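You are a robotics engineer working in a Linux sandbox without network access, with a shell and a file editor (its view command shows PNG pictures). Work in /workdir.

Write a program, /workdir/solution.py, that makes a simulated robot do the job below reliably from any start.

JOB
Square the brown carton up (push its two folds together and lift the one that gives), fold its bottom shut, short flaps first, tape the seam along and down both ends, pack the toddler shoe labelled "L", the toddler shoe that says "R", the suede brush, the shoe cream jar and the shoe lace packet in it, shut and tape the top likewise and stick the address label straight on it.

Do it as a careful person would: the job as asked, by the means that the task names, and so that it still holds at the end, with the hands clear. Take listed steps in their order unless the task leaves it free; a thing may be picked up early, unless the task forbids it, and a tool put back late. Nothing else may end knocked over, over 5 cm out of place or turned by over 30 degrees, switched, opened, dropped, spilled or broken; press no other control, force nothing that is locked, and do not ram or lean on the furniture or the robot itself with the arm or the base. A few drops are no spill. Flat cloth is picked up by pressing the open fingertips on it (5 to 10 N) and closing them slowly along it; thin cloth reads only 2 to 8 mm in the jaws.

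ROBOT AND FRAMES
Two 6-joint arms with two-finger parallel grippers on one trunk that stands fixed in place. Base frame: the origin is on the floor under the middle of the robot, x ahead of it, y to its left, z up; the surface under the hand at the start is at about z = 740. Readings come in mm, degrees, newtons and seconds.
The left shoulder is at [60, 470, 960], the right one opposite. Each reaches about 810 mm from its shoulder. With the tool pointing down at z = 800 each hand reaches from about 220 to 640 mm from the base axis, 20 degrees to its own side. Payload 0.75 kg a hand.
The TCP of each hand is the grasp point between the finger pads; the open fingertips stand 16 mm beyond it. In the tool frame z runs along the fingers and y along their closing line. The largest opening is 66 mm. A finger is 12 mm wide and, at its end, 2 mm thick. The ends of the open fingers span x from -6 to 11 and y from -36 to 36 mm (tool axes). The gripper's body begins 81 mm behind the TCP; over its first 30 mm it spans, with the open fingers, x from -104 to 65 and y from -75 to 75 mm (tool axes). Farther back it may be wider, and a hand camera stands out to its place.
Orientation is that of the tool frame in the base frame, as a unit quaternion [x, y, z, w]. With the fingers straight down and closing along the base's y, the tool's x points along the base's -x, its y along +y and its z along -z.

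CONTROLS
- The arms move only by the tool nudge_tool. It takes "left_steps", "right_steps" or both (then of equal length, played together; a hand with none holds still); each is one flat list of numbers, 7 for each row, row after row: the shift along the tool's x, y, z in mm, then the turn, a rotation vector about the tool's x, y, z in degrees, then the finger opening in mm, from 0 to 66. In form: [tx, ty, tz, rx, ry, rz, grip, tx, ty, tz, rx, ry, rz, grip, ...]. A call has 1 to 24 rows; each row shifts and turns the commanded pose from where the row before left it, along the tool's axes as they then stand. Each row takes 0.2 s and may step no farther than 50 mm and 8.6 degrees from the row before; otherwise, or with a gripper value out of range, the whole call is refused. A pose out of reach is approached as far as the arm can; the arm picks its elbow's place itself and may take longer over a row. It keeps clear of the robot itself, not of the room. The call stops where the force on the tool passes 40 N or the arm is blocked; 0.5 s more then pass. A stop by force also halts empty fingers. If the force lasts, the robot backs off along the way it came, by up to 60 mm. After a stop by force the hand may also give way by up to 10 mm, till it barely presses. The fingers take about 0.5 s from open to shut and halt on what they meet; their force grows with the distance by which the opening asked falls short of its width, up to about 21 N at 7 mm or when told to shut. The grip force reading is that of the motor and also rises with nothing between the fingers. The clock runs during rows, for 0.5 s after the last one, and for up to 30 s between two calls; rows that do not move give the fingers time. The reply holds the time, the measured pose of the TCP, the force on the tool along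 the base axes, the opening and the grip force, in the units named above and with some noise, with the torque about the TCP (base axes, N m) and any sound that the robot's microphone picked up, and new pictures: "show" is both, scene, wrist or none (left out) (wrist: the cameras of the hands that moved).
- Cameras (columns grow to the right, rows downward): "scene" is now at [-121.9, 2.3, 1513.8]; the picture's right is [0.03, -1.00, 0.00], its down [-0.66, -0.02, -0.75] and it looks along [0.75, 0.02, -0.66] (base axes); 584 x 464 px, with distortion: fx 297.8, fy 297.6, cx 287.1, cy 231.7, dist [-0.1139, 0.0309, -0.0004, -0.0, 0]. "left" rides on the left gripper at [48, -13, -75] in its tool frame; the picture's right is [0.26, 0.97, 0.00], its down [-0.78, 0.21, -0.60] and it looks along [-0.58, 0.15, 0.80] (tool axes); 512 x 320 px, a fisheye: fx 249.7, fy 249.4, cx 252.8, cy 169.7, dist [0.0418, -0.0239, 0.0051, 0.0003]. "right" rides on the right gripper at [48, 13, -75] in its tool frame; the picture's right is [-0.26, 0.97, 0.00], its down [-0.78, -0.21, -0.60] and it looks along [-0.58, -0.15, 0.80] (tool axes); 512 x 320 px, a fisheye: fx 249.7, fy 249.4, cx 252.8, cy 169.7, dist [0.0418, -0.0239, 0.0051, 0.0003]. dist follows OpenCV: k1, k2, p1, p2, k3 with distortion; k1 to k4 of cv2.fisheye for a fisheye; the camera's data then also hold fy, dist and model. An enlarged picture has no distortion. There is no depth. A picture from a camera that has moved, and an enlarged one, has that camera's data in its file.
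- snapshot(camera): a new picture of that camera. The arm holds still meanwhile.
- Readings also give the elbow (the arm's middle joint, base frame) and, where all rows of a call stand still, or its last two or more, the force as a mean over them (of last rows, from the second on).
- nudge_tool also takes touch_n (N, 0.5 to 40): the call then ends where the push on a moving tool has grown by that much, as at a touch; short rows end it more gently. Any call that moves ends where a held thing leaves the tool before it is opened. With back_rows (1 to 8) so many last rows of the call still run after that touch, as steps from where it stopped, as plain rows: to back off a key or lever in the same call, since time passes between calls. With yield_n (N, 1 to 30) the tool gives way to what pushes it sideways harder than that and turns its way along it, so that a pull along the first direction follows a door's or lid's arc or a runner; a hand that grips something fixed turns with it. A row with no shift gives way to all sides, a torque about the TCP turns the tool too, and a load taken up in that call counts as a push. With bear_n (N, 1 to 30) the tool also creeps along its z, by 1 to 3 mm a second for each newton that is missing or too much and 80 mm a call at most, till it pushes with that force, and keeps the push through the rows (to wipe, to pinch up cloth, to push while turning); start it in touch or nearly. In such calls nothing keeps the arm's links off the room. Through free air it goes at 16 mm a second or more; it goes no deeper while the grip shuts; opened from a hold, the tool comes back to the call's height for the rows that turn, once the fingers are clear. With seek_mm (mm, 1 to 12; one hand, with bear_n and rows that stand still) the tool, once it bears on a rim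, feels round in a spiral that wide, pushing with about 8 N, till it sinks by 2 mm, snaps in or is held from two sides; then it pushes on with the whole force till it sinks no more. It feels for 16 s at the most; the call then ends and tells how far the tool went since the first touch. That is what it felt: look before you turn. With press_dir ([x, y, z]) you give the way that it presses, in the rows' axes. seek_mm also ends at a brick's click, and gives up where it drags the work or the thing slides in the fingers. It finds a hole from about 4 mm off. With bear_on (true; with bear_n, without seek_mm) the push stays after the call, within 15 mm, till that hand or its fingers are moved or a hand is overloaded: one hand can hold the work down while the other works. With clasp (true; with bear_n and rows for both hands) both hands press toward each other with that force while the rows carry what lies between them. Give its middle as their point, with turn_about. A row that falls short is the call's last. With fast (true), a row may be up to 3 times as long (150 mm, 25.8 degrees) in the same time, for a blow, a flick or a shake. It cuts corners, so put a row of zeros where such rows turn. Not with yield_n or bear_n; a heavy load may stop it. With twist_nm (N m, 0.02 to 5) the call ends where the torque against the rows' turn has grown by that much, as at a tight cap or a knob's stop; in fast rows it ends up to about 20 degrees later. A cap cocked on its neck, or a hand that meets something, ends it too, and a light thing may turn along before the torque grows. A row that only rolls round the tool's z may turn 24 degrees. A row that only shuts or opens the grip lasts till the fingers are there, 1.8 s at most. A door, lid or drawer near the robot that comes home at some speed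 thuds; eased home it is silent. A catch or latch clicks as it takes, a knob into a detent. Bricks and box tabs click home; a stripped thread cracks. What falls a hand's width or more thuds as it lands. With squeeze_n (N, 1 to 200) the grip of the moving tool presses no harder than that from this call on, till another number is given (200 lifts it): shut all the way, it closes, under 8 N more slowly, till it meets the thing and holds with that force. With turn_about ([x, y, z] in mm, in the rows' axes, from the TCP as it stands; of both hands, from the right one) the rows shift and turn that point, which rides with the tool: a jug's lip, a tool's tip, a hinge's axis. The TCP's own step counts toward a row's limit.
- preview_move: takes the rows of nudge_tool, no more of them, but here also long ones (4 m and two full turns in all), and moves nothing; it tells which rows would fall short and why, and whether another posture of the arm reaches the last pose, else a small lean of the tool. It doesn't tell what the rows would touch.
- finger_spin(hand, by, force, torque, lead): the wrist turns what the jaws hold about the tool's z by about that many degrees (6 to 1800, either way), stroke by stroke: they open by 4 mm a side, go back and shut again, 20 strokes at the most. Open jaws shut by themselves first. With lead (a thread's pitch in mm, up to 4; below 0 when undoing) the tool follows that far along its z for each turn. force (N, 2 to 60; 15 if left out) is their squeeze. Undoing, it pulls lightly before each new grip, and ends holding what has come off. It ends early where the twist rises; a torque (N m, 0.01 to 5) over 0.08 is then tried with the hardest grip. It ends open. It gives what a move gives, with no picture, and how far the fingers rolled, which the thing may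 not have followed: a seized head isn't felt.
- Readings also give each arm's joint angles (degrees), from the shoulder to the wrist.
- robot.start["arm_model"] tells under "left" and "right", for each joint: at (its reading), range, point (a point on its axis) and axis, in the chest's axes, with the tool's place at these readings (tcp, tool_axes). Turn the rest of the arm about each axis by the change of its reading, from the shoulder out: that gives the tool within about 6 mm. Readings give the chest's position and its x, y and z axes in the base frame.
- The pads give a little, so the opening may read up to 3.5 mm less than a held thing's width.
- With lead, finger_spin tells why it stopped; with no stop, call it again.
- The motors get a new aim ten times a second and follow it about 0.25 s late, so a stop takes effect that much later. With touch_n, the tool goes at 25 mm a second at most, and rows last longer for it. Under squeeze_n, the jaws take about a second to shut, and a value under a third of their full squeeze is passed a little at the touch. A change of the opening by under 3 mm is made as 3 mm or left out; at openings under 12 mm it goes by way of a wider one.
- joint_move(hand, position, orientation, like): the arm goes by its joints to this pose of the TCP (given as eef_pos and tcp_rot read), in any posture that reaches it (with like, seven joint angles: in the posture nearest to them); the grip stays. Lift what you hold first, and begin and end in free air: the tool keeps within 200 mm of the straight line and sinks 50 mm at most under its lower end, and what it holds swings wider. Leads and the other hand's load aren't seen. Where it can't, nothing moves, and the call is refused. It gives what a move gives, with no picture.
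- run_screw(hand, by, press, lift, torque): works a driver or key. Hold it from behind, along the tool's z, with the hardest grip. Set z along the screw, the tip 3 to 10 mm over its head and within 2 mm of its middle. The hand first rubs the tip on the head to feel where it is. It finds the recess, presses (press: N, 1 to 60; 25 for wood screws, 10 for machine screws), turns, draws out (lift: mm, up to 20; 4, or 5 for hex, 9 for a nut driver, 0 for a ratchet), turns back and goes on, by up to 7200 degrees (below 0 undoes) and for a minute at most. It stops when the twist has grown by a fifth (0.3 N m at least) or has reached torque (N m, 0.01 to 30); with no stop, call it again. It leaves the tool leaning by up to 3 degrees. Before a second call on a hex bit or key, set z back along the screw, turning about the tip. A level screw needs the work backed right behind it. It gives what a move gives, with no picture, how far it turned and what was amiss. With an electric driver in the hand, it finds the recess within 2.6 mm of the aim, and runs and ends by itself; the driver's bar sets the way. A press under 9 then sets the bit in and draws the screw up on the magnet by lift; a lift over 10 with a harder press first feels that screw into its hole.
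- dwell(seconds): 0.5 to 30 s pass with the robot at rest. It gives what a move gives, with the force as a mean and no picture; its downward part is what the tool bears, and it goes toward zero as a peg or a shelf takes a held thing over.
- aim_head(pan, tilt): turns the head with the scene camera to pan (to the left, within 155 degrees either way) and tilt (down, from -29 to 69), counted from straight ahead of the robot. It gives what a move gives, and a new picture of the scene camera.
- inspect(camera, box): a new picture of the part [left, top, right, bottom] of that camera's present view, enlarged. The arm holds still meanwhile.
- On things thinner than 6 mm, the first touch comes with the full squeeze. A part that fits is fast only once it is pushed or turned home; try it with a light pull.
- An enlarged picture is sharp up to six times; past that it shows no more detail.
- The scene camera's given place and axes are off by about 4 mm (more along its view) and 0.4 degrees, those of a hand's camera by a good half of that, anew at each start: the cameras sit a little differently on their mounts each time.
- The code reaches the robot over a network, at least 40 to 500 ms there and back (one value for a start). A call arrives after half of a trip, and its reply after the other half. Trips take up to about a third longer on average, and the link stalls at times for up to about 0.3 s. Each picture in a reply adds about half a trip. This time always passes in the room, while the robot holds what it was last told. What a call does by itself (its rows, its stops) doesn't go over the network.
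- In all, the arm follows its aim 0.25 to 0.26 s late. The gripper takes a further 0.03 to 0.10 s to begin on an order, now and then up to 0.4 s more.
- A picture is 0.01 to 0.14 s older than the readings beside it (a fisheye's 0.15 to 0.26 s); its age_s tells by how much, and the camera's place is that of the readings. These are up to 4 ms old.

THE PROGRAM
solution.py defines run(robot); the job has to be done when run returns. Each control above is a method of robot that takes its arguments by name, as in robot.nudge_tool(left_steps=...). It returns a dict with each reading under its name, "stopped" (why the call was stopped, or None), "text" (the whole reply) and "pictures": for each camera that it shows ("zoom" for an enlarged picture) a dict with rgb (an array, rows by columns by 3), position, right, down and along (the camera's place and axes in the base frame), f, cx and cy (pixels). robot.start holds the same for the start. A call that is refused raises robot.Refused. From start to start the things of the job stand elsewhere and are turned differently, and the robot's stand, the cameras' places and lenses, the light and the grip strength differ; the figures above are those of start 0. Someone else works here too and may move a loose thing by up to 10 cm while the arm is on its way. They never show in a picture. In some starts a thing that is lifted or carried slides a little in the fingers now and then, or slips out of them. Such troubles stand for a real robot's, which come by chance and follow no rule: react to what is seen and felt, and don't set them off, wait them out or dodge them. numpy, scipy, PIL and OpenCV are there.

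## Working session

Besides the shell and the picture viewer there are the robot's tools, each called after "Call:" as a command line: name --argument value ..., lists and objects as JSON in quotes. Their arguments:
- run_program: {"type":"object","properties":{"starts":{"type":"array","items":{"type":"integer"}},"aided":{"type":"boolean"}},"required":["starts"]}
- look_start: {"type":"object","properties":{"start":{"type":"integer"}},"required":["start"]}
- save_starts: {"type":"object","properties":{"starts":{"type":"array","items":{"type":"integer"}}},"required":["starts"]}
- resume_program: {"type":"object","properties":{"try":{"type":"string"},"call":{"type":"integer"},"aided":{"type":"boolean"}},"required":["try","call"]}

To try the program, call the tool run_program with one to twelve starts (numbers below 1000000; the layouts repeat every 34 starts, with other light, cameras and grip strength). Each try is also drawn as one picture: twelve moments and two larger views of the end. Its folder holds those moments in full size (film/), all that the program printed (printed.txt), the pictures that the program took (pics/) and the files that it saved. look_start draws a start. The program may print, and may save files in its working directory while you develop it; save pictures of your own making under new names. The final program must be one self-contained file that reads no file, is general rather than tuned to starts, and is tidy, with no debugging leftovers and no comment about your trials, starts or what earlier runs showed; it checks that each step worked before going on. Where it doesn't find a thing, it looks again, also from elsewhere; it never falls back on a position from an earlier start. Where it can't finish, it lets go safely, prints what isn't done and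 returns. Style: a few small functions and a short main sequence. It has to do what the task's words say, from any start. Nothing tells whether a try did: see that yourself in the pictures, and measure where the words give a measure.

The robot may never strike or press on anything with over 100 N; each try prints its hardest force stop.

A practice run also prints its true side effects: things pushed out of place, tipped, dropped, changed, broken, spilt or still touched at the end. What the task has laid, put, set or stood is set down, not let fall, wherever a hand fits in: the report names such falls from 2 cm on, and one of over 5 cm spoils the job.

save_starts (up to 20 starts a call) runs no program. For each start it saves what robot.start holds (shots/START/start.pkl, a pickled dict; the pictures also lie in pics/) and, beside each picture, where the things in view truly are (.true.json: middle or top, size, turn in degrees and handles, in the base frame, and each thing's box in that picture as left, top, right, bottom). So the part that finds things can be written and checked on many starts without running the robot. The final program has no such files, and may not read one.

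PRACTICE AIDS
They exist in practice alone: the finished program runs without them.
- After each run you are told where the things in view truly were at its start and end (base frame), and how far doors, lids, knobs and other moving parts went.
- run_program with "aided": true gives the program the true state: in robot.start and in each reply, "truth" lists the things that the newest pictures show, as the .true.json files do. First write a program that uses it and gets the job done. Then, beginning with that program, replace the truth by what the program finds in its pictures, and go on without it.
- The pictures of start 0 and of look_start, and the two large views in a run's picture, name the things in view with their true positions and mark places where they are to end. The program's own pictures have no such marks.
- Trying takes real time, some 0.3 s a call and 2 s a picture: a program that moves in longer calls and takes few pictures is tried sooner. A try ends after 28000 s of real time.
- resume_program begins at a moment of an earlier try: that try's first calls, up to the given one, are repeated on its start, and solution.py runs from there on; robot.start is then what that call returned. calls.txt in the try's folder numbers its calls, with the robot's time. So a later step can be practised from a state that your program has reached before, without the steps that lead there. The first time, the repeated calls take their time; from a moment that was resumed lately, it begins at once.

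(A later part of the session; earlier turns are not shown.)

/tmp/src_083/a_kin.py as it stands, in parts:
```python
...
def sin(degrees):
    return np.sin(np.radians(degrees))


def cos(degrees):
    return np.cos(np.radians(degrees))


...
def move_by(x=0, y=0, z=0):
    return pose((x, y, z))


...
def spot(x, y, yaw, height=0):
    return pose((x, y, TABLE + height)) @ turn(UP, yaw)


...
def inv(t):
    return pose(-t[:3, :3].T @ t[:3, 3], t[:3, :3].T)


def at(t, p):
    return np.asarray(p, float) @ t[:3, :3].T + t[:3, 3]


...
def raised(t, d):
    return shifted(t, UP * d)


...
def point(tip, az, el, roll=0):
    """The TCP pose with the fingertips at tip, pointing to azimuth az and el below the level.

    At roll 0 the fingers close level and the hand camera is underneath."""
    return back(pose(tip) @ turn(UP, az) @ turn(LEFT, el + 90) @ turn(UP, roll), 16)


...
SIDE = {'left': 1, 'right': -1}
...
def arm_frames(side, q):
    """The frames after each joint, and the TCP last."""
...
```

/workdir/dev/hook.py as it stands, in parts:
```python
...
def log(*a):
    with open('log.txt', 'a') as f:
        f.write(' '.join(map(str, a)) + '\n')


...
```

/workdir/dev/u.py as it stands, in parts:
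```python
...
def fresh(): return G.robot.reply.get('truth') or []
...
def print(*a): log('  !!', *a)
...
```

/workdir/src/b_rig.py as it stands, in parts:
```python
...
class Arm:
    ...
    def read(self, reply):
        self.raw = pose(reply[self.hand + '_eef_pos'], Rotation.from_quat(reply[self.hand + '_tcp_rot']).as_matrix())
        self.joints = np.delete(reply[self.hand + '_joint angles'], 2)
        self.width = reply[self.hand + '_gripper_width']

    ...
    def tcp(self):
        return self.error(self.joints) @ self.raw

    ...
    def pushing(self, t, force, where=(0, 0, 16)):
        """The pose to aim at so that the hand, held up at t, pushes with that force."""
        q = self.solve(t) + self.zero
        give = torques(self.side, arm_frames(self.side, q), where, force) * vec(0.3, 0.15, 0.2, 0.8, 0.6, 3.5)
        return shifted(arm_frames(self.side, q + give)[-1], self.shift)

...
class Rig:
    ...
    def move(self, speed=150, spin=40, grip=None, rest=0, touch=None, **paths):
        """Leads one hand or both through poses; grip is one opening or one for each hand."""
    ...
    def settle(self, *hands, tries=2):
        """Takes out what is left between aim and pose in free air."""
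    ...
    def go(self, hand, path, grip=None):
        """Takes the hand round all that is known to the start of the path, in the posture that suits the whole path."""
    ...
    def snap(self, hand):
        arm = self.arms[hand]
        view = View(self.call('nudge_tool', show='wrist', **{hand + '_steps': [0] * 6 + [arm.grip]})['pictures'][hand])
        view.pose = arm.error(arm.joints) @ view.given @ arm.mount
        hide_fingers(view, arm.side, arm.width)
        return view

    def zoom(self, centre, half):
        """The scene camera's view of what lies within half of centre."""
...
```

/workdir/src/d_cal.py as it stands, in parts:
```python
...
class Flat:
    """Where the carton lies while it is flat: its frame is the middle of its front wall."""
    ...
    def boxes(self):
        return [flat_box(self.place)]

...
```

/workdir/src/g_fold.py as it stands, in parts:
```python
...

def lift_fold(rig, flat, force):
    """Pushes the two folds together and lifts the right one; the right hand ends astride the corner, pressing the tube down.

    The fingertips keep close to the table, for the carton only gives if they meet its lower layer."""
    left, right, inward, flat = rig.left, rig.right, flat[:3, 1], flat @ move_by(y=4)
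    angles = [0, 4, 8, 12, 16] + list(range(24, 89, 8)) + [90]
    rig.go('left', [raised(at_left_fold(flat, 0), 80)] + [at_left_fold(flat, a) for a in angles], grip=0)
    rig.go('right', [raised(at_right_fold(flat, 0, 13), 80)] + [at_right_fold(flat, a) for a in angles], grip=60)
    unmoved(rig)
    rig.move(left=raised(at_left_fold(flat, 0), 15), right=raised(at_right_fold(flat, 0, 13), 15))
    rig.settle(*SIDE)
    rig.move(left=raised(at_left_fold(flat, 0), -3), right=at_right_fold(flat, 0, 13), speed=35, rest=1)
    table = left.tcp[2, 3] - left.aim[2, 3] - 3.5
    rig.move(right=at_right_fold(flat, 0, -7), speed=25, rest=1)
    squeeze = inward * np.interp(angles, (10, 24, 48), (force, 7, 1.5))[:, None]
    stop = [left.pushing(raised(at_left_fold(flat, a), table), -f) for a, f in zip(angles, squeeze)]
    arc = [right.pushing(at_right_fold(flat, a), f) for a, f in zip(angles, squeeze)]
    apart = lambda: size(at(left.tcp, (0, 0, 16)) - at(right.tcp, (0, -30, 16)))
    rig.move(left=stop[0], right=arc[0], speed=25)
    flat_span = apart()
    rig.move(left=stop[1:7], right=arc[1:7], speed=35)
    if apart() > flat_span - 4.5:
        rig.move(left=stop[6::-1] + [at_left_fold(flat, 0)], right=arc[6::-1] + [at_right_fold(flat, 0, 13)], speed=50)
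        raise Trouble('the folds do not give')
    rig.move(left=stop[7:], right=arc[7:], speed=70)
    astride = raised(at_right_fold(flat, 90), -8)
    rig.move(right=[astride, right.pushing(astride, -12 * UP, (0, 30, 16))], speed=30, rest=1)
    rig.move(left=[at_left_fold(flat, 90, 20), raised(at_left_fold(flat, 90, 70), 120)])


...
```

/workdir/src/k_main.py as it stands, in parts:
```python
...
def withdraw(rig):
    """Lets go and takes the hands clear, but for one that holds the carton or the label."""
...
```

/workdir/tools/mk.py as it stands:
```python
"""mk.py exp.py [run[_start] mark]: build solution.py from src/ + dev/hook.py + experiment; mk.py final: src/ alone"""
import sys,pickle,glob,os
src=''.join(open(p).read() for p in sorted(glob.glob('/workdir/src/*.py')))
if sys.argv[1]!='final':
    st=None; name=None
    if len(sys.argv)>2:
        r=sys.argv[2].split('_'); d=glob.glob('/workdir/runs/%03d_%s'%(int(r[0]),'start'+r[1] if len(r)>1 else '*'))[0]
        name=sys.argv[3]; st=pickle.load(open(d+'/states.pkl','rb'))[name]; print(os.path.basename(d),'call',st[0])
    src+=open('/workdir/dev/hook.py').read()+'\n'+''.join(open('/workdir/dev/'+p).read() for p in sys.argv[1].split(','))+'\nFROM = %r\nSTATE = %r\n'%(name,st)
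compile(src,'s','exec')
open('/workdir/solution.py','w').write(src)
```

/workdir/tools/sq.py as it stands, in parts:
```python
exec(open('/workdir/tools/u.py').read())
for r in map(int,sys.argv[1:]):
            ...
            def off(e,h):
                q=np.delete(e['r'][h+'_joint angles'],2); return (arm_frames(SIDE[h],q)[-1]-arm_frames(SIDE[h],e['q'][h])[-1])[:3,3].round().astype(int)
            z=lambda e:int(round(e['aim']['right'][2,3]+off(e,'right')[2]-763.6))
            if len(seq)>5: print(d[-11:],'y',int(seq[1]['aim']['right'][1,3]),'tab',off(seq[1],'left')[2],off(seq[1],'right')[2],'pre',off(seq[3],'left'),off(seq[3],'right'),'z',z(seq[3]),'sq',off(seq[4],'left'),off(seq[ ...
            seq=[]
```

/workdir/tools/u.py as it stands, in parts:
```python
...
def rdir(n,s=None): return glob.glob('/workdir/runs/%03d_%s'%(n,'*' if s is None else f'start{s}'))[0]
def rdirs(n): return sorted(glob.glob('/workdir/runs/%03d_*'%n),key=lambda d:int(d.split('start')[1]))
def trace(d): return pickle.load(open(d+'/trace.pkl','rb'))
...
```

```bash
cd /workdir && cat > /tmp/lf.py <<'E'
exec(open('/workdir/tools/u.py').read())
for d in rdirs(int(sys.argv[1])):
    T=trace(d); n=0; print(d[-11:])
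    for e in T:
        if e['at'][-2:]==['lift_fold','move'] or e['at'][-3:]==['lift_fold','settle','move']:
            n+=1
            if n>9: break
            s=''
            for h in SIDE:
                q=np.delete(e['r'][h+'_joint angles'],2); off=(arm_frames(SIDE[h],q)[-1]-arm_frames(SIDE[h],e['q'][h])[-1])[:3,3]
                tip=at(e['aim'][h],(0,-30*(h=='right'),16))
                s+=' %s aim y%d z%.1f off %s F %s'%(h[0],tip[1],tip[2]-740,off.round().astype(int),np.round(e['r'][h+'_contact_force']).astype(int))
            print(' ',e['n'],e['at'][-2][:6],s.replace('[ ','[').replace('  ',' ').replace('  ',' '),(e['r'].get('stopped') or '')[:30])
E
python3 /tmp/lf.py 88 | head -42; python3 /tmp/lf.py 87 | head -22
```

```text
088_start28
  48 lift_f  l aim y323 z15.0 off [1 1 1] F [2 0 4] r aim y-98 z18.0 off [0 -2 1] F [1 2 2] 
  49 settle  l aim y323 z15.0 off [0 0 -2] F [0 -1 3] r aim y-98 z18.0 off [-2 -2 -4] F [-5 -3 3] 
  50 settle  l aim y323 z15.0 off [0 0 -2] F [0 0 2] r aim y-98 z18.0 off [-2 -1 -3] F [-7 -6 2] 
  51 lift_f  l aim y323 z-3.0 off [-2 0 4] F [-13 5 20] r aim y-98 z3.0 off [0 0 -3] F [-7 -7 2] 
  52 lift_f  l aim y323 z-3.0 off [-1 1 4] F [-9 5 16] r aim y-78 z3.0 off [6 -7 -1] F [-9 -15 4] 
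  53 lift_f  l aim y302 z4.7 off [4 21 -3] F [-1 21 -3] r aim y-56 z14.7 off [18 -27 -14] F [11 -11 -5] 
  54 lift_f  l aim y318 z1.6 off [2 4 0] F [4 3 -3] r aim y-56 z87.7 off [3 -2 0] F [7 6 -4] 
  55 lift_f  l aim y323 z31.0 off [-1 26 -16] F [ 0 21 -14] r aim y80 z164.7 off [29 -19 35] F [-8 -35 14] 
  56 lift_f  l aim y323 z31.0 off [ 0 30 -18] F [1 1 -1] r aim y70 z132.6 off [32 -16 54] F [-2 -4 -1] stopped in row 6 (right hand):
088_start51
  39 lift_f  l aim y290 z15.0 off [-1 0 1] F [3 -1 3] r aim y-128 z18.0 off [-1 -1 0] F [3 2 3] 
  40 settle  l aim y290 z15.0 off [-2 0 -2] F [-5 1 3] r aim y-128 z18.0 off [-3 0 -5] F [-14 -9 2] 
  41 settle  l aim y290 z15.0 off [-1 -1 -1] F [-7 2 2] r aim y-128 z18.0 off [-1 1 -2] F [-11 -7 1] 
  42 lift_f  l aim y290 z-3.0 off [-1 -1 3] F [-16 6 16] r aim y-128 z3.0 off [-1 1 0] F [-6 -4 3] 
  43 lift_f  l aim y290 z-3.0 off [1 0 3] F [-9 4 15] r aim y-108 z3.0 off [7 -7 1] F [-14 -16 4] 
  44 lift_f  l aim y267 z7.0 off [7 21 -5] F [-3 20 -6] r aim y-76 z11.6 off [24 -36 -9] F [19 -10 -5] 
  45 lift_f  l aim y285 z1.9 off [6 9 -1] F [4 9 -5] r aim y-84 z86.9 off [16 -18 -2] F [16 -2 0] 
  46 lift_f  l aim y290 z0.0 off [3 0 1] F [5 -2 -2] r aim y-128 z3.0 off [0 -2 -1] F [4 4 -5] 
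  57 lift_f  l aim y293 z15.0 off [1 1 1] F [2 0 3] r aim y-126 z18.0 off [0 1 0] F [3 2 4] 
088_start52
  42 lift_f  l aim y130 z15.0 off [-1 0 0] F [3 -1 3] r aim y-283 z18.0 off [0 1 0] F [2 1 3] 
  43 settle  l aim y130 z15.0 off [-3 1 -4] F [-4 3 3] r aim y-283 z18.0 off [0 0 -1] F [1 2 3] 
  44 settle  l aim y130 z15.0 off [-2 0 -4] F [-8 4 2] r aim y-283 z18.0 off [0 0 -1] F [1 0 3] 
  45 lift_f  l aim y130 z-3.0 off [0 -2 2] F [-6 4 7] r aim y-283 z3.0 off [0 0 -1] F [2 1 3] 
  46 lift_f  l aim y130 z-3.0 off [2 0 1] F [-4 5 7] r aim y-263 z3.0 off [0 -4 -2] F [-9 -10 3] 
  47 lift_f  l aim y101 z6.7 off [21 29 -6] F [1 24 -1] r aim y-250 z11.0 off [ 1 -16 -9] F [ 0 -19 -6] 
  48 lift_f  l aim y123 z0.8 off [7 7 -2] F [-1 4 -1] r aim y-243 z87.1 off [2 -3 -1] F [7 1 -2] 
  49 lift_f  l aim y130 z29.5 off [19 38 -16] F [-3 0 3] r aim y-107 z164.8 off [11 -17 18] F [-1 -2 1] stopped in row 15 (right hand)
  68 lift_f  l aim y129 z15.0 off [0 2 0] F [1 0 3] r aim y-292 z18.0 off [2 0 0] F [2 2 2] 
088_start61
  50 lift_f  l aim y274 z15.0 off [2 0 -2] F [2 0 4] r aim y-133 z18.0 off [3 1 4] F [3 2 7] 
  51 settle  l aim y274 z15.0 off [-1 -1 -2] F [0 -1 2] r aim y-133 z18.0 off [2 2 3] F [5 5 9] 
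  52 settle  l aim y274 z15.0 off [-2 1 -2] F [-2 0 0] r aim y-133 z18.0 off [-1 -1 -6] F [1 2 4] 
  53 lift_f  l aim y274 z-3.0 off [-1 0 3] F [-6 5 12] r aim y-133 z3.0 off [-3 -1 -4] F [4 3 13] 
  54 lift_f  l aim y274 z-3.0 off [-1 0 3] F [-9 6 17] r aim y-113 z3.0 off [0 -6 -4] F [-8 -11 5] 
  55 lift_f  l aim y258 z7.5 off [-1 14 -6] F [-8 22 -3] r aim y-86 z10.1 off [21 -32 -10] F [17 -11 -3] 
  56 lift_f  l aim y270 z1.5 off [0 5 -1] F [2 6 -4] r aim y-91 z86.6 off [12 -15 -3] F [12 -1 -2] 
  57 lift_f  l aim y274 z0.0 off [1 0 1] F [6 -2 -2] r aim y-133 z3.0 off [-1 -2 -3] F [7 5 -4] 
  68 lift_f  l aim y276 z15.0 off [0 0 -1] F [1 0 3] r aim y-132 z18.0 off [-3 1 0] F [3 1 3] 
088_start63
  50 lift_f  l aim y335 z15.0 off [1 0 0] F [3 -1 3] r aim y-86 z18.0 off [1 -1 1] F [2 2 3] 
087_start12
  37 lift_f  l aim y225 z15.0 off [1 -1 1] F [2 -1 3] r aim y-196 z15.0 off [-1 0 0] F [2 2 2] 
  38 settle  l aim y225 z15.0 off [0 0 -2] F [3 0 4] r aim y-196 z15.0 off [0 1 -1] F [1 0 3] 
  39 lift_f  l aim y225 z-3.0 off [-1 1 4] F [-11 8 20] r aim y-196 z-3.0 off [0 0 2] F [-1 -2 9] 
  40 lift_f  l aim y225 z-3.0 off [-1 0 4] F [-12 9 22] r aim y-196 z4.2 off [0 0 0] F [6 4 -4] 
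  41 lift_f  l aim y225 z-3.0 off [-1 0 4] F [-11 8 21] r aim y-176 z4.2 off [4 -6 -2] F [-9 -11 4] 
  42 lift_f  l aim y203 z8.2 off [6 21 -5] F [-1 21 -2] r aim y-156 z12.7 off [12 -24 -10] F [ 5 -18 -5] 
  43 lift_f  l aim y220 z2.8 off [2 6 0] F [5 4 -2] r aim y-155 z86.3 off [5 -8 -2] F [8 -3 -1] 
  44 lift_f  l aim y225 z31.7 off [1 2 -1] F [ 6 1 -10] r aim y-17 z164.7 off [6 0 12] F [-5 -8 6] 
  45 lift_f  l aim y225 z31.7 off [1 2 0] F [4 -1 -5] r aim y-27 z136.3 off [9 9 39] F [4 5 27] 
087_start28
  50 lift_f  l aim y325 z15.0 off [1 0 0] F [1 0 3] r aim y-96 z15.0 off [1 -2 0] F [1 1 3] 
  51 settle  l aim y325 z15.0 off [1 0 -1] F [0 0 3] r aim y-96 z15.0 off [1 -1 -1] F [2 2 2] 
  52 lift_f  l aim y325 z-3.0 off [0 1 4] F [-11 4 18] r aim y-96 z-3.0 off [1 0 3] F [-4 -6 10] 
  53 lift_f  l aim y325 z-3.0 off [-1 0 4] F [-11 5 19] r aim y-96 z4.5 off [0 0 -1] F [5 4 -6] 
  54 lift_f  l aim y325 z-3.0 off [-1 0 4] F [-10 4 18] r aim y-76 z4.5 off [2 -6 -3] F [-9 -16 5] 
  55 lift_f  l aim y304 z4.9 off [5 21 -3] F [-1 23 -3] r aim y-53 z16.3 off [15 -27 -16] F [10 -10 -3] 
  56 lift_f  l aim y320 z1.8 off [3 7 0] F [2 5 -4] r aim y-53 z87.3 off [6 -9 -2] F [8 -1 -2] 
  57 lift_f  l aim y326 z31.2 off [-2 1 -3] F [-3 0 1] r aim y83 z164.6 off [4 -1 12] F [-5 -14 5] 
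  58 lift_f  l aim y326 z31.2 off [-3 2 -3] F [-2 0 1] r aim y73 z132.5 off [6 5 44] F [6 10 28] 
087_start61
  50 lift_f  l aim y262 z15.0 off [0 0 0] F [0 0 4] r aim y-159 z15.0 off [1 0 0] F [2 1 3] 
```

```bash
cd /workdir && diff <(cut -c1-220 runs/087_start63/solution.py) <(cut -c1-220 runs/088_start63/solution.py) | head -90; python3 /tmp/lf.py 87 | tail -19;  python3 /tmp/lf.py 88 | tail -19
```

```text
1059,1061d1058
< FOLD_HIGH = 5
< 
< 
1091c1088
<     tip = (-10, -118 - 170 * cos(a) - 5.5 * sin(a) - out, max(168 * sin(a) - 4, FOLD_HIGH))
---
>     tip = (-10, -118 - 170 * cos(a) - 5.5 * sin(a) - out, max(168 * sin(a) - 4, 3))
1102c1099
<     The left fingertips stand on the table, for the carton only gives if they meet its lower layer."""
---
>     The fingertips keep close to the table, for the carton only gives if they meet its lower layer."""
1108,1109c1105
<     on_table = lambda h: {'left': raised(at_left_fold(flat, 0), h), 'right': raised(at_right_fold(flat, 0, 13), h - FOLD_HIGH)}
<     rig.move(**on_table(15))
---
>     rig.move(left=raised(at_left_fold(flat, 0), 15), right=raised(at_right_fold(flat, 0, 13), 15))
1111,1115c1107,1109
<     rig.move(speed=35, rest=1, **on_table(-3))
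<     felt = {arm: arm.tcp[2, 3] - arm.aim[2, 3] - 3.5 for arm in (left, right)}
<     rig.move(right=raised(at_right_fold(flat, 0, 13), felt[right]), speed=35)
<     rig.settle('right')
<     rig.move(right=raised(at_right_fold(flat, 0, -7), felt[right]), speed=25, rest=1)
---
>     rig.move(left=raised(at_left_fold(flat, 0), -3), right=at_right_fold(flat, 0, 13), speed=35, rest=1)
>     table = left.tcp[2, 3] - left.aim[2, 3] - 3.5
>     rig.move(right=at_right_fold(flat, 0, -7), speed=25, rest=1)
1117,1118c1111,1112
<     stop = [left.pushing(raised(at_left_fold(flat, a), felt[left]), -f) for a, f in zip(angles, squeeze)]
<     arc = [right.pushing(raised(at_right_fold(flat, a), felt[right] * cos(a)), f) for a, f in zip(angles, squeeze)]
---
>     stop = [left.pushing(raised(at_left_fold(flat, a), table), -f) for a, f in zip(angles, squeeze)]
>     arc = [right.pushing(at_right_fold(flat, a), f) for a, f in zip(angles, squeeze)]
2220c2214,2242
< UNTIL = 'square'
---
> UNTIL = 'home'
> # ---- where the roller truly is
> def true_gun(g):
>     t = [t for t in fresh() if t['name'] == 'red tape gun']
>     if not t: return None
>     t = t[0]; H = g.right.tcp @ inv(on_gun()); c, h = at(inv(H), t['centre']), at(inv(H), t['handles'][0])
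>     d = c - h; pitch = -np.degrees(np.arctan2(d[2], d[0])); yaw = np.degrees(np.arcsin(d[1] / size(d))) - 10.2
>     return H @ pose(c) @ turn(LEFT, pitch) @ turn(UP, yaw), np.r_[c, pitch, yaw]
> def true_work(g, work):
>     t = truth('brown carton', True)
>     if t: TW[0] = spot(*t[0]['centre'][:2], yaw_of(work) + wrap(t[0]['yaw'] + 90 - yaw_of(work), 180), work[2, 3] - TABLE) @ move_by(86.7, 85 * sin(g.carton.shear))
>     return work if TW[0] is None else TW[0]
> TW = [None]
> def tell(g, work, key=''):
>     g.snap('right'); g.robot.trace[-1].update(tag='rolling', guess=work); r = true_gun(g); W = true_work(g, work)
>     if r is None: log('    ', key, 'unseen', g.heard); return
>     L = inv(W) @ r[0]
>     log('    ', key, 'roller', at(L, ROLLER) - (0, 0, LID), 'blade', (at(L, (129.5, -27.5, 0)) - (0, 0, LID))[1:], 'axis', np.degrees(L[1:3, 2]), 'tilt %.0f' % np.degrees(np.arctan2(-L[1, 0], -L[2, 0])), 'hand', r[1], 'w
> # near-wall roller truth, and a forced carry of the packed carton
> def roll(rig, work, keys, speed=40, force=0, f=roll):
>     f(rig, work, keys, speed, force)
>     if keys[-1] == NEAR_END[-1]: tell(rig, work, keys[-1])
> def fold_shorts_x(rig, f=fold_shorts):
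>     if not rig.fails:
>         goal = rig.work @ move_by(25, 30) @ turn(UP, 6)
>         carry(rig, moving(rig.carton.frame, goal)); rig.carton.place = goal @ inv(rig.carton.attitude); look_at_carton(rig)
>         carry(rig, moving(rig.carton.frame, rig.work)); rig.carton.place = rig.work @ inv(rig.carton.attitude); look_at_carton(rig)
>     f(rig)
> JOB[MARKS.index('shorts2')] = ('shorts2', fold_shorts_x)
  50 lift_f  l aim y262 z15.0 off [0 0 0] F [0 0 4] r aim y-159 z15.0 off [1 0 0] F [2 1 3] 
  51 lift_f  l aim y262 z-3.0 off [-1 1 3] F [-13 9 21] r aim y-159 z-3.0 off [2 0 3] F [-1 -2 14] 
  52 lift_f  l aim y262 z-3.0 off [-1 1 3] F [-12 8 23] r aim y-159 z5.1 off [1 -1 1] F [7 7 -6] 
  53 settle  l aim y262 z-3.0 off [-1 1 3] F [-12 9 23] r aim y-159 z5.1 off [1 -1 0] F [4 3 -4] 
  54 settle  l aim y262 z-3.0 off [-1 1 3] F [-12 9 23] r aim y-159 z5.1 off [-1 0 0] F [-1 0 -4] 
  55 lift_f  l aim y262 z-3.0 off [-1 1 3] F [-11 8 22] r aim y-139 z5.1 off [1 -5 -3] F [-8 -13 6] 
  56 lift_f  l aim y245 z5.4 off [5 17 -4] F [-2 25 -4] r aim y-121 z15.1 off [11 -19 -13] F [ 5 -20 -4] 
  57 lift_f  l aim y258 z0.9 off [6 5 0] F [5 5 -3] r aim y-118 z87.5 off [4 -6 -1] F [7 -1 0] 
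  58 lift_f  l aim y263 z30.0 off [0 1 0] F [5 -1 -5] r aim y19 z164.8 off [4 0 12] F [-3 -11 6] 
087_start63
  50 lift_f  l aim y334 z15.0 off [1 1 0] F [2 -1 2] r aim y-87 z15.0 off [0 -1 1] F [2 3 3] 
  51 settle  l aim y334 z15.0 off [1 1 -1] F [2 -1 3] r aim y-87 z15.0 off [0 -2 -4] F [-4 -2 3] 
  52 settle  l aim y334 z15.0 off [0 1 -1] F [2 -1 3] r aim y-87 z15.0 off [0 -1 -3] F [-7 -8 2] 
  53 lift_f  l aim y334 z-3.0 off [-1 2 4] F [-14 8 25] r aim y-87 z-3.0 off [-1 -1 2] F [-9 -10 11] 
  54 lift_f  l aim y334 z-3.0 off [-1 1 4] F [-14 8 27] r aim y-87 z4.3 off [0 -1 -1] F [7 6 -4] 
  55 lift_f  l aim y334 z-3.0 off [-2 2 4] F [-12 7 25] r aim y-67 z4.3 off [4 -6 0] F [-10 -17 8] 
  56 lift_f  l aim y316 z4.7 off [4 19 -3] F [-6 25 -5] r aim y-45 z16.0 off [13 -23 -12] F [10 -13 -2] 
  57 lift_f  l aim y330 z1.7 off [4 7 0] F [3 7 -4] r aim y-45 z87.1 off [6 -7 -3] F [8 0 -2] 
  58 lift_f  l aim y335 z31.1 off [-2 0 -2] F [0 -1 1] r aim y92 z164.7 off [6 -2 12] F [-5 -14 4] 
  50 lift_f  l aim y335 z15.0 off [1 0 0] F [3 -1 3] r aim y-86 z18.0 off [1 -1 1] F [2 2 3] 
  51 settle  l aim y335 z15.0 off [0 1 -2] F [2 0 3] r aim y-86 z18.0 off [1 -1 -2] F [1 2 3] 
  52 settle  l aim y335 z15.0 off [0 1 -2] F [1 -2 4] r aim y-86 z18.0 off [-1 -3 -4] F [-8 -8 2] 
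  53 lift_f  l aim y335 z-3.0 off [-1 2 4] F [-11 8 22] r aim y-86 z3.0 off [-1 -3 -3] F [-4 -4 4] 
  54 lift_f  l aim y335 z-3.0 off [0 1 4] F [-9 6 20] r aim y-66 z3.0 off [2 -5 -1] F [-10 -15 4] 
  55 lift_f  l aim y316 z4.8 off [5 19 -3] F [-1 23 -4] r aim y-45 z14.7 off [13 -23 -14] F [11 -11 -2] 
  56 lift_f  l aim y330 z1.7 off [3 7 -1] F [3 9 -6] r aim y-45 z87.7 off [11 -16 -7] F [8 -7 -2] 
  57 lift_f  l aim y335 z0.0 off [2 0 2] F [2 -1 -2] r aim y-86 z3.0 off [-2 0 0] F [8 8 -5] 
  68 lift_f  l aim y335 z15.0 off [-1 0 0] F [3 0 4] r aim y-86 z18.0 off [2 0 2] F [3 2 3] 
088_start70
  50 lift_f  l aim y174 z15.0 off [2 1 0] F [0 0 3] r aim y-245 z18.0 off [1 -2 1] F [2 1 3] 
  51 settle  l aim y174 z15.0 off [0 1 -1] F [0 0 3] r aim y-245 z18.0 off [-1 0 -2] F [-2 -1 4] 
  52 settle  l aim y174 z15.0 off [0 0 -1] F [0 2 3] r aim y-245 z18.0 off [-1 0 -3] F [-4 -2 2] 
  53 lift_f  l aim y174 z-3.0 off [-1 1 3] F [-5 8 12] r aim y-245 z3.0 off [-2 -1 -2] F [-6 -4 6] 
  54 lift_f  l aim y174 z-3.0 off [-1 0 4] F [-5 8 15] r aim y-225 z3.0 off [3 -3 -1] F [-7 -10 4] 
  55 lift_f  l aim y154 z10.1 off [3 17 -8] F [-2 23 -4] r aim y-208 z8.9 off [11 -19 -7] F [ 6 -17 -4] 
  56 lift_f  l aim y169 z2.6 off [0 5 -2] F [1 3 0] r aim y-204 z86.4 off [6 -8 0] F [10 -4 -2] 
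  57 lift_f  l aim y174 z0.0 off [2 -4 3] F [-1 0 2] r aim y-245 z3.0 off [1 5 5] F [5 4 3] 
  77 lift_f  l aim y169 z15.0 off [0 2 -1] F [3 -1 3] r aim y-251 z18.0 off [2 -1 1] F [3 0 4] 
```

```bash
cd /workdir && python3 - <<'E'
exec(open('/workdir/tools/u.py').read())
for s in (63,61):
    T=trace(rdir(88,s)); last=None
    for e in T:
        tr=[t for t in e['r'].get('truth',[]) if 'carton' in t['name'] and ('wall' in t['name'] or t['name']=='brown carton')]
        if tr and e['pics']:
            x=[(t['name'][13:],t.get('now'),t.get('centre'),t.get('tilt'),t.get('yaw')) for t in tr]
            if x!=last and e['n']<135: print(s,e['n'],e['at'][-2:],[[v for v in y if v is not None] for y in x])
            last=x
E
ls dev
```

```text
63 3 ['attempt', 'survey'] [['left wall', 2.0, [421.0, 235.0, 749.0]]]
63 4 ['dev_f', 'zoom'] [['', [425.0, 200.0, 742.0], 0, -85.0], ['left wall', 2.0, [421.0, 235.0, 749.0]]]
63 7 ['dev_f', 'snap'] [['', [425.0, 200.0, 742.0], 0, -85.0], ['left wall', 2.0, [421.0, 235.0, 749.0]], ['back wall', 178.0, [440.0, 31.0, 752.0]]]
63 16 ['dev_f', 'snap'] [['', [425.0, 200.0, 742.0], 0, -85.0], ['back wall', 178.0, [440.0, 31.0, 752.0]], ['left wall', 2.0, [421.0, 235.0, 749.0]]]
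63 18 ['dev_f', 'snap'] [['', [425.0, 200.0, 742.0], 0, -85.0], ['left wall', 2.0, [421.0, 235.0, 749.0]], ['back wall', 178.0, [440.0, 31.0, 752.0]]]
63 21 ['dev_f', 'snap'] [['', [425.0, 200.0, 742.0], 0, -85.0], ['back wall', 178.0, [440.0, 31.0, 752.0]], ['left wall', 2.0, [421.0, 235.0, 749.0]]]
63 34 ['dev_f', 'zoom'] [['', [425.0, 200.0, 742.0], 0, -85.0], ['left wall', 2.0, [421.0, 235.0, 749.0]]]
63 36 ['dev_f', 'zoom'] [['left wall', 2.0, [421.0, 235.0, 749.0]]]
63 40 ['dev_f', 'zoom'] [['', [425.0, 200.0, 742.0], 0, -85.0], ['left wall', 2.0, [421.0, 235.0, 749.0]], ['back wall', 178.0, [440.0, 31.0, 752.0]]]
63 46 ['dev_f', 'zoom'] [['', [405.0, 208.0, 742.0], 0, -90.0], ['left wall', 2.0, [404.0, 243.0, 749.0]], ['back wall', 178.0, [406.0, 38.0, 752.0]]]
63 64 ['dev_f', 'zoom'] [['', [405.0, 208.0, 742.0], 0, -91.0], ['left wall', 2.0, [406.0, 243.0, 749.0]]]
63 67 ['dev_f', 'zoom'] [['', [405.0, 208.0, 742.0], 0, -91.0], ['left wall', 2.0, [406.0, 243.0, 749.0]], ['back wall', 178.0, [404.0, 38.0, 752.0]]]
63 77 ['dev_f', 'zoom'] [['', [405.0, 214.0, 742.0], 0, -91.0], ['right wall', 88.2, [402.0, 90.0, 829.0]], ['back wall', 91.9, [405.0, 209.0, 915.0]], ['left wall', 88.2, [408.0, 334.0, 829.0]]]
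63 79 ['dev_f', 'zoom'] [['', [405.0, 214.0, 742.0], 0, -91.0], ['right wall', 90.0, [402.0, 93.0, 829.0]], ['back wall', 90.0, [405.0, 215.0, 915.0]], ['left wall', 90.0, [408.0, 336.0, 829.0]]]
63 86 ['dev_f', 'zoom'] [['', [412.0, 213.0, 742.0], 0, -94.0], ['right wall', 89.6, [403.0, 91.0, 829.0]], ['back wall', 90.4, [412.0, 212.0, 915.0]]]
63 93 ['dev_f', 'zoom'] [['', [412.0, 214.0, 742.0], 0, -94.0], ['back wall', 91.9, [412.0, 208.0, 915.0]], ['left wall', 88.2, [422.0, 332.0, 829.0]], ['right wall', 88.2, [403.0, 89.0, 829.0]]]
63 95 ['dev_f', 'zoom'] [['', [412.0, 214.0, 742.0], 0, -94.0], ['back wall', 90.5, [412.0, 212.0, 915.0]], ['left wall', 89.5, [422.0, 334.0, 829.0]], ['right wall', 89.5, [403.0, 91.0, 829.0]]]
63 102 ['dev_f', 'zoom'] [['', [413.0, 214.0, 742.0], 0, -94.0], ['back wall', 89.2, [413.0, 216.0, 915.0]], ['left wall', 90.8, [423.0, 336.0, 829.0]], ['right wall', 90.8, [404.0, 94.0, 829.0]]]
63 104 ['dev_f', 'zoom'] [['', [412.0, 219.0, 742.0], 0, -94.0], ['left wall', 86.3, [420.0, 336.0, 829.0]], ['right wall', 86.3, [403.0, 92.0, 829.0]], ['back wall', 93.7, [412.0, 209.0, 915.0]]]
63 110 ['dev_f', 'zoom'] [['', [412.0, 219.0, 742.0], 0, -94.0], ['back wall', 93.7, [412.0, 209.0, 915.0]], ['left wall', 86.3, [420.0, 336.0, 829.0]], ['right wall', 86.3, [403.0, 92.0, 829.0]]]
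63 125 ['dev_f', 'zoom'] [['', [312.0, -32.0, 876.0], 90, -25.0], ['back wall', 94.2, [395.0, 121.0, 876.0]], ['left wall', 85.8, [243.0, 96.0, 876.0]]]
63 130 ['dev_f', 'zoom'] [['', [312.0, -32.0, 876.0], 90, -25.0], ['left wall', 85.8, [243.0, 96.0, 876.0]], ['right wall', 85.8, [464.0, -6.0, 876.0]], ['back wall', 94.2, [395.0, 121.0, 876.0]]]
61 4 ['attempt', 'survey'] [['', [290.0, 147.0, 742.0], 0, -79.0]]
61 8 ['dev_f', 'snap'] [['', [290.0, 147.0, 742.0], 0, -79.0], ['left wall', 2.0, [283.0, 181.0, 749.0]], ['back wall', 178.0, [323.0, -20.0, 752.0]]]
61 21 ['dev_f', 'snap'] [['', [290.0, 147.0, 742.0], 0, -79.0], ['back wall', 178.0, [323.0, -20.0, 752.0]], ['left wall', 2.0, [283.0, 181.0, 749.0]]]
61 34 ['dev_f', 'zoom'] [['', [290.0, 147.0, 742.0], 0, -79.0]]
61 40 ['dev_f', 'zoom'] [['left wall', 2.0, [283.0, 181.0, 749.0]], ['back wall', 178.0, [323.0, -20.0, 752.0]]]
61 46 ['dev_f', 'zoom'] [['', [413.0, 157.0, 742.0], 0, -75.0], ['left wall', 2.0, [404.0, 191.0, 749.0]], ['back wall', 178.0, [456.0, -7.0, 752.0]]]
61 64 ['dev_f', 'zoom'] [['', [414.0, 158.0, 742.0], 0, -76.0]]
61 67 ['dev_f', 'zoom'] [['', [414.0, 158.0, 742.0], 0, -76.0], ['left wall', 2.0, [405.0, 192.0, 749.0]], ['back wall', 178.0, [455.0, -6.0, 752.0]]]
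61 82 ['dev_f', 'zoom'] [['', [415.0, 159.0, 742.0], 0, -78.0]]
61 85 ['dev_f', 'zoom'] [['', [415.0, 159.0, 742.0], 0, -78.0], ['left wall', 2.0, [408.0, 194.0, 749.0]], ['back wall', 178.0, [452.0, -7.0, 752.0]]]
61 100 ['dev_f', 'zoom'] [['', [417.0, 160.0, 742.0], 0, -79.0]]
61 103 ['dev_f', 'zoom'] [['', [417.0, 160.0, 742.0], 0, -79.0], ['left wall', 2.0, [411.0, 195.0, 749.0]], ['back wall', 178.0, [449.0, -7.0, 752.0]]]
61 118 ['dev_f', 'zoom'] [['', [419.0, 162.0, 742.0], 0, -81.0]]
61 121 ['dev_f', 'zoom'] [['', [419.0, 162.0, 742.0], 0, -81.0], ['left wall', 2.0, [414.0, 197.0, 749.0]], ['back wall', 178.0, [447.0, -6.0, 752.0]]]
base.py
c12.py
cal2.py
d1.py
e1.py
e10.py
e11.py
e12.py
e13.py
e14.py
e15.py
e16.py
e2.py
e3.py
e4.py
e5.py
e6.py
e7.py
e8.py
e9.py
hook.py
j1.py
j2.py
j3.py
j4.py
j5.py
j6.py
j7.py
j8.py
k1.py
k2.py
kin.py
m.py
p1.py
p2.py
s1.py
t.py
tp.py
u.py
until.py
x1.py
x2.py
x3.py
x5.py
x6.py
x7.py
x8.py
x9.py
```

```bash
cd /workdir && cat > dev/x10.py <<'E'
UNTIL = 'square'
SETS = [(5, 74, 22, 66), (5, 64, 22, 66), (2, 64, 22, 66), (8, 64, 22, 66), (5, 64, 16, 66), (5, 56, 22, 66), (5, 64, 22, 73), (5, 64, 22, 58)]
def theta(g, hand='right'):
    g.snap(hand); T = {t['name'][13:]: t for t in fresh() if t['name'].startswith('brown carton')}
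    th = [t['now'] if n != 'back wall' else 180 - t['now'] for n, t in T.items() if n.endswith('wall')]
    return '%.0f' % th[0] if th else '?', T
def true_flat(g, flat):
    for c in ((0, 0, 0), (0, -60, 0)):
        g.zoom(at(flat, c), 260); t = [t for t in fresh() if t['name'] == 'brown carton']
        if t: return spot(*t[0]['centre'][:2], t[0]['yaw'] + 90)
    log('unseen'); return flat
def trial(rig, flat, zr, el, force, el_l):
    def lf(flat, a, out=0): return flat @ point((-10, 121 + out, 0), -90, el_l, -90)
    def rf(flat, a, out=0):
        tip = (-10, -118 - 170 * cos(a) - 5.5 * sin(a) - out, max(168 * sin(a) - 4, zr))
        return flat @ point(tip, 90 - 40 * sin(a), el - (el - 55) * sin(a), 90 - 40 * sin(a)) @ move_by(y=30)
    left, right, inward, flat = rig.left, rig.right, flat[:3, 1], flat @ move_by(y=4)
    angles = [0, 4, 8, 12, 16, 24, 32]
    rig.go('left', [raised(lf(flat, 0), 80)] + [lf(flat, a) for a in angles], grip=0)
    rig.go('right', [raised(rf(flat, 0, 13), 80)] + [rf(flat, a) for a in angles + [60, 90]], grip=60)
    on_table = lambda h: {'left': raised(lf(flat, 0), h), 'right': raised(rf(flat, 0, 13), h - zr)}
    rig.move(**on_table(15))
    rig.settle(*SIDE)
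    rig.move(speed=35, rest=1, **on_table(-3))
    felt = {arm: arm.tcp[2, 3] - arm.aim[2, 3] - 3.5 for arm in (left, right)}
    rig.move(right=raised(rf(flat, 0, 13), felt[right]), speed=35)
    rig.settle('right')
    rig.move(right=raised(rf(flat, 0, -7), felt[right]), speed=25, rest=1)
    squeeze = inward * np.interp(angles, (10, 24, 48), (force, 7, 1.5))[:, None]
    stop = [left.pushing(raised(lf(flat, a), felt[left]), -f) for a, f in zip(angles, squeeze)]
    arc = [right.pushing(raised(rf(flat, a), felt[right] * cos(a)), f) for a, f in zip(angles, squeeze)]
    tips = lambda: np.r_[at(inv(flat), at(left.tcp, (0, 0, 16)))[1:], at(inv(flat), at(right.tcp, (0, -30, 16)))[1:]].round().astype(int)
    out = []
    try:
        rig.move(left=stop[0], right=arc[0], speed=25)
        out += [tips(), 'el %.0f' % np.degrees(np.arcsin(-right.tcp[2, 2])), theta(rig)[0]]
        rig.move(left=stop[1:4], right=arc[1:4], speed=35)
        out += [tips(), theta(rig)[0]]
        rig.move(left=stop[4:7], right=arc[4:7], speed=35)
        out += [tips(), theta(rig)[0]]
        rig.move(left=stop[6::-1][:3] + [lf(flat, 0)], right=arc[6::-1][:3] + [rf(flat, 8, 2), rf(flat, 0, 13)], speed=50)
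    except Trouble as t:
        out += [str(t)[:60]]
    log('  X', zr, el, force, el_l, '#%d' % rig.robot.calls, *out)
    rig.move(left=[lf(flat, 0, 15), raised(lf(flat, 0, 40), 120)], right=[rf(flat, 0, 25), raised(rf(flat, 0, 60), 120)])
def lift_fold(rig, flat, force):
    for n in np.random.default_rng(int(flat[1, 3] * 10) % 1000).permutation(len(SETS)):
        flat = true_flat(rig, flat); rig.blocks['carton'] = Flat(flat).boxes()
        try: trial(rig, flat, *SETS[n])
        except Trouble as t: log('  X', SETS[n], str(t)[:80]); withdraw(rig)
E
python3 tools/mk.py u.py,x10.py && sed -n '/^class Flat/,/^def /p' src/d_cal.py | head -40
```

```text
class Flat:
    """Where the carton lies while it is flat: its frame is the middle of its front wall."""

    def __init__(self, place, agreement=1):
        self.place, self.agreement = place, agreement

    @property
    def frame(self):
        return self.place @ move_by(0, -85, 10)

    def boxes(self):
        return [flat_box(self.place)]

    solid = boxes

    def find(self, view, reach):
        """The flat carton as the view shows it, within reach of where it was."""
        x, y = self.place[:2, 3]
        outline, window = [prism(oblong(272, 405, 0, -85), 12)], (x - reach, x + reach, y - reach, y + reach)
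        agreement, guess = likely_places(view, view.colour(*CARD), outline, window, range(-39, 46, 3), 5)[0]
        placed, z = lambda z: guess @ move_by(*z[:2] * 20) @ turn(UP, z[2] * 5), np.zeros(3)
        for reach in (12, 8, 5, 3):
            edges = match_flat(view, placed(z), reach)
            z = improve(lambda z: misfit(view, at(placed(z), flat_edges()[0]), edges), z, reach / 3)
        return Flat(placed(z), agreement)


def survey_flat(rig, flat):
```

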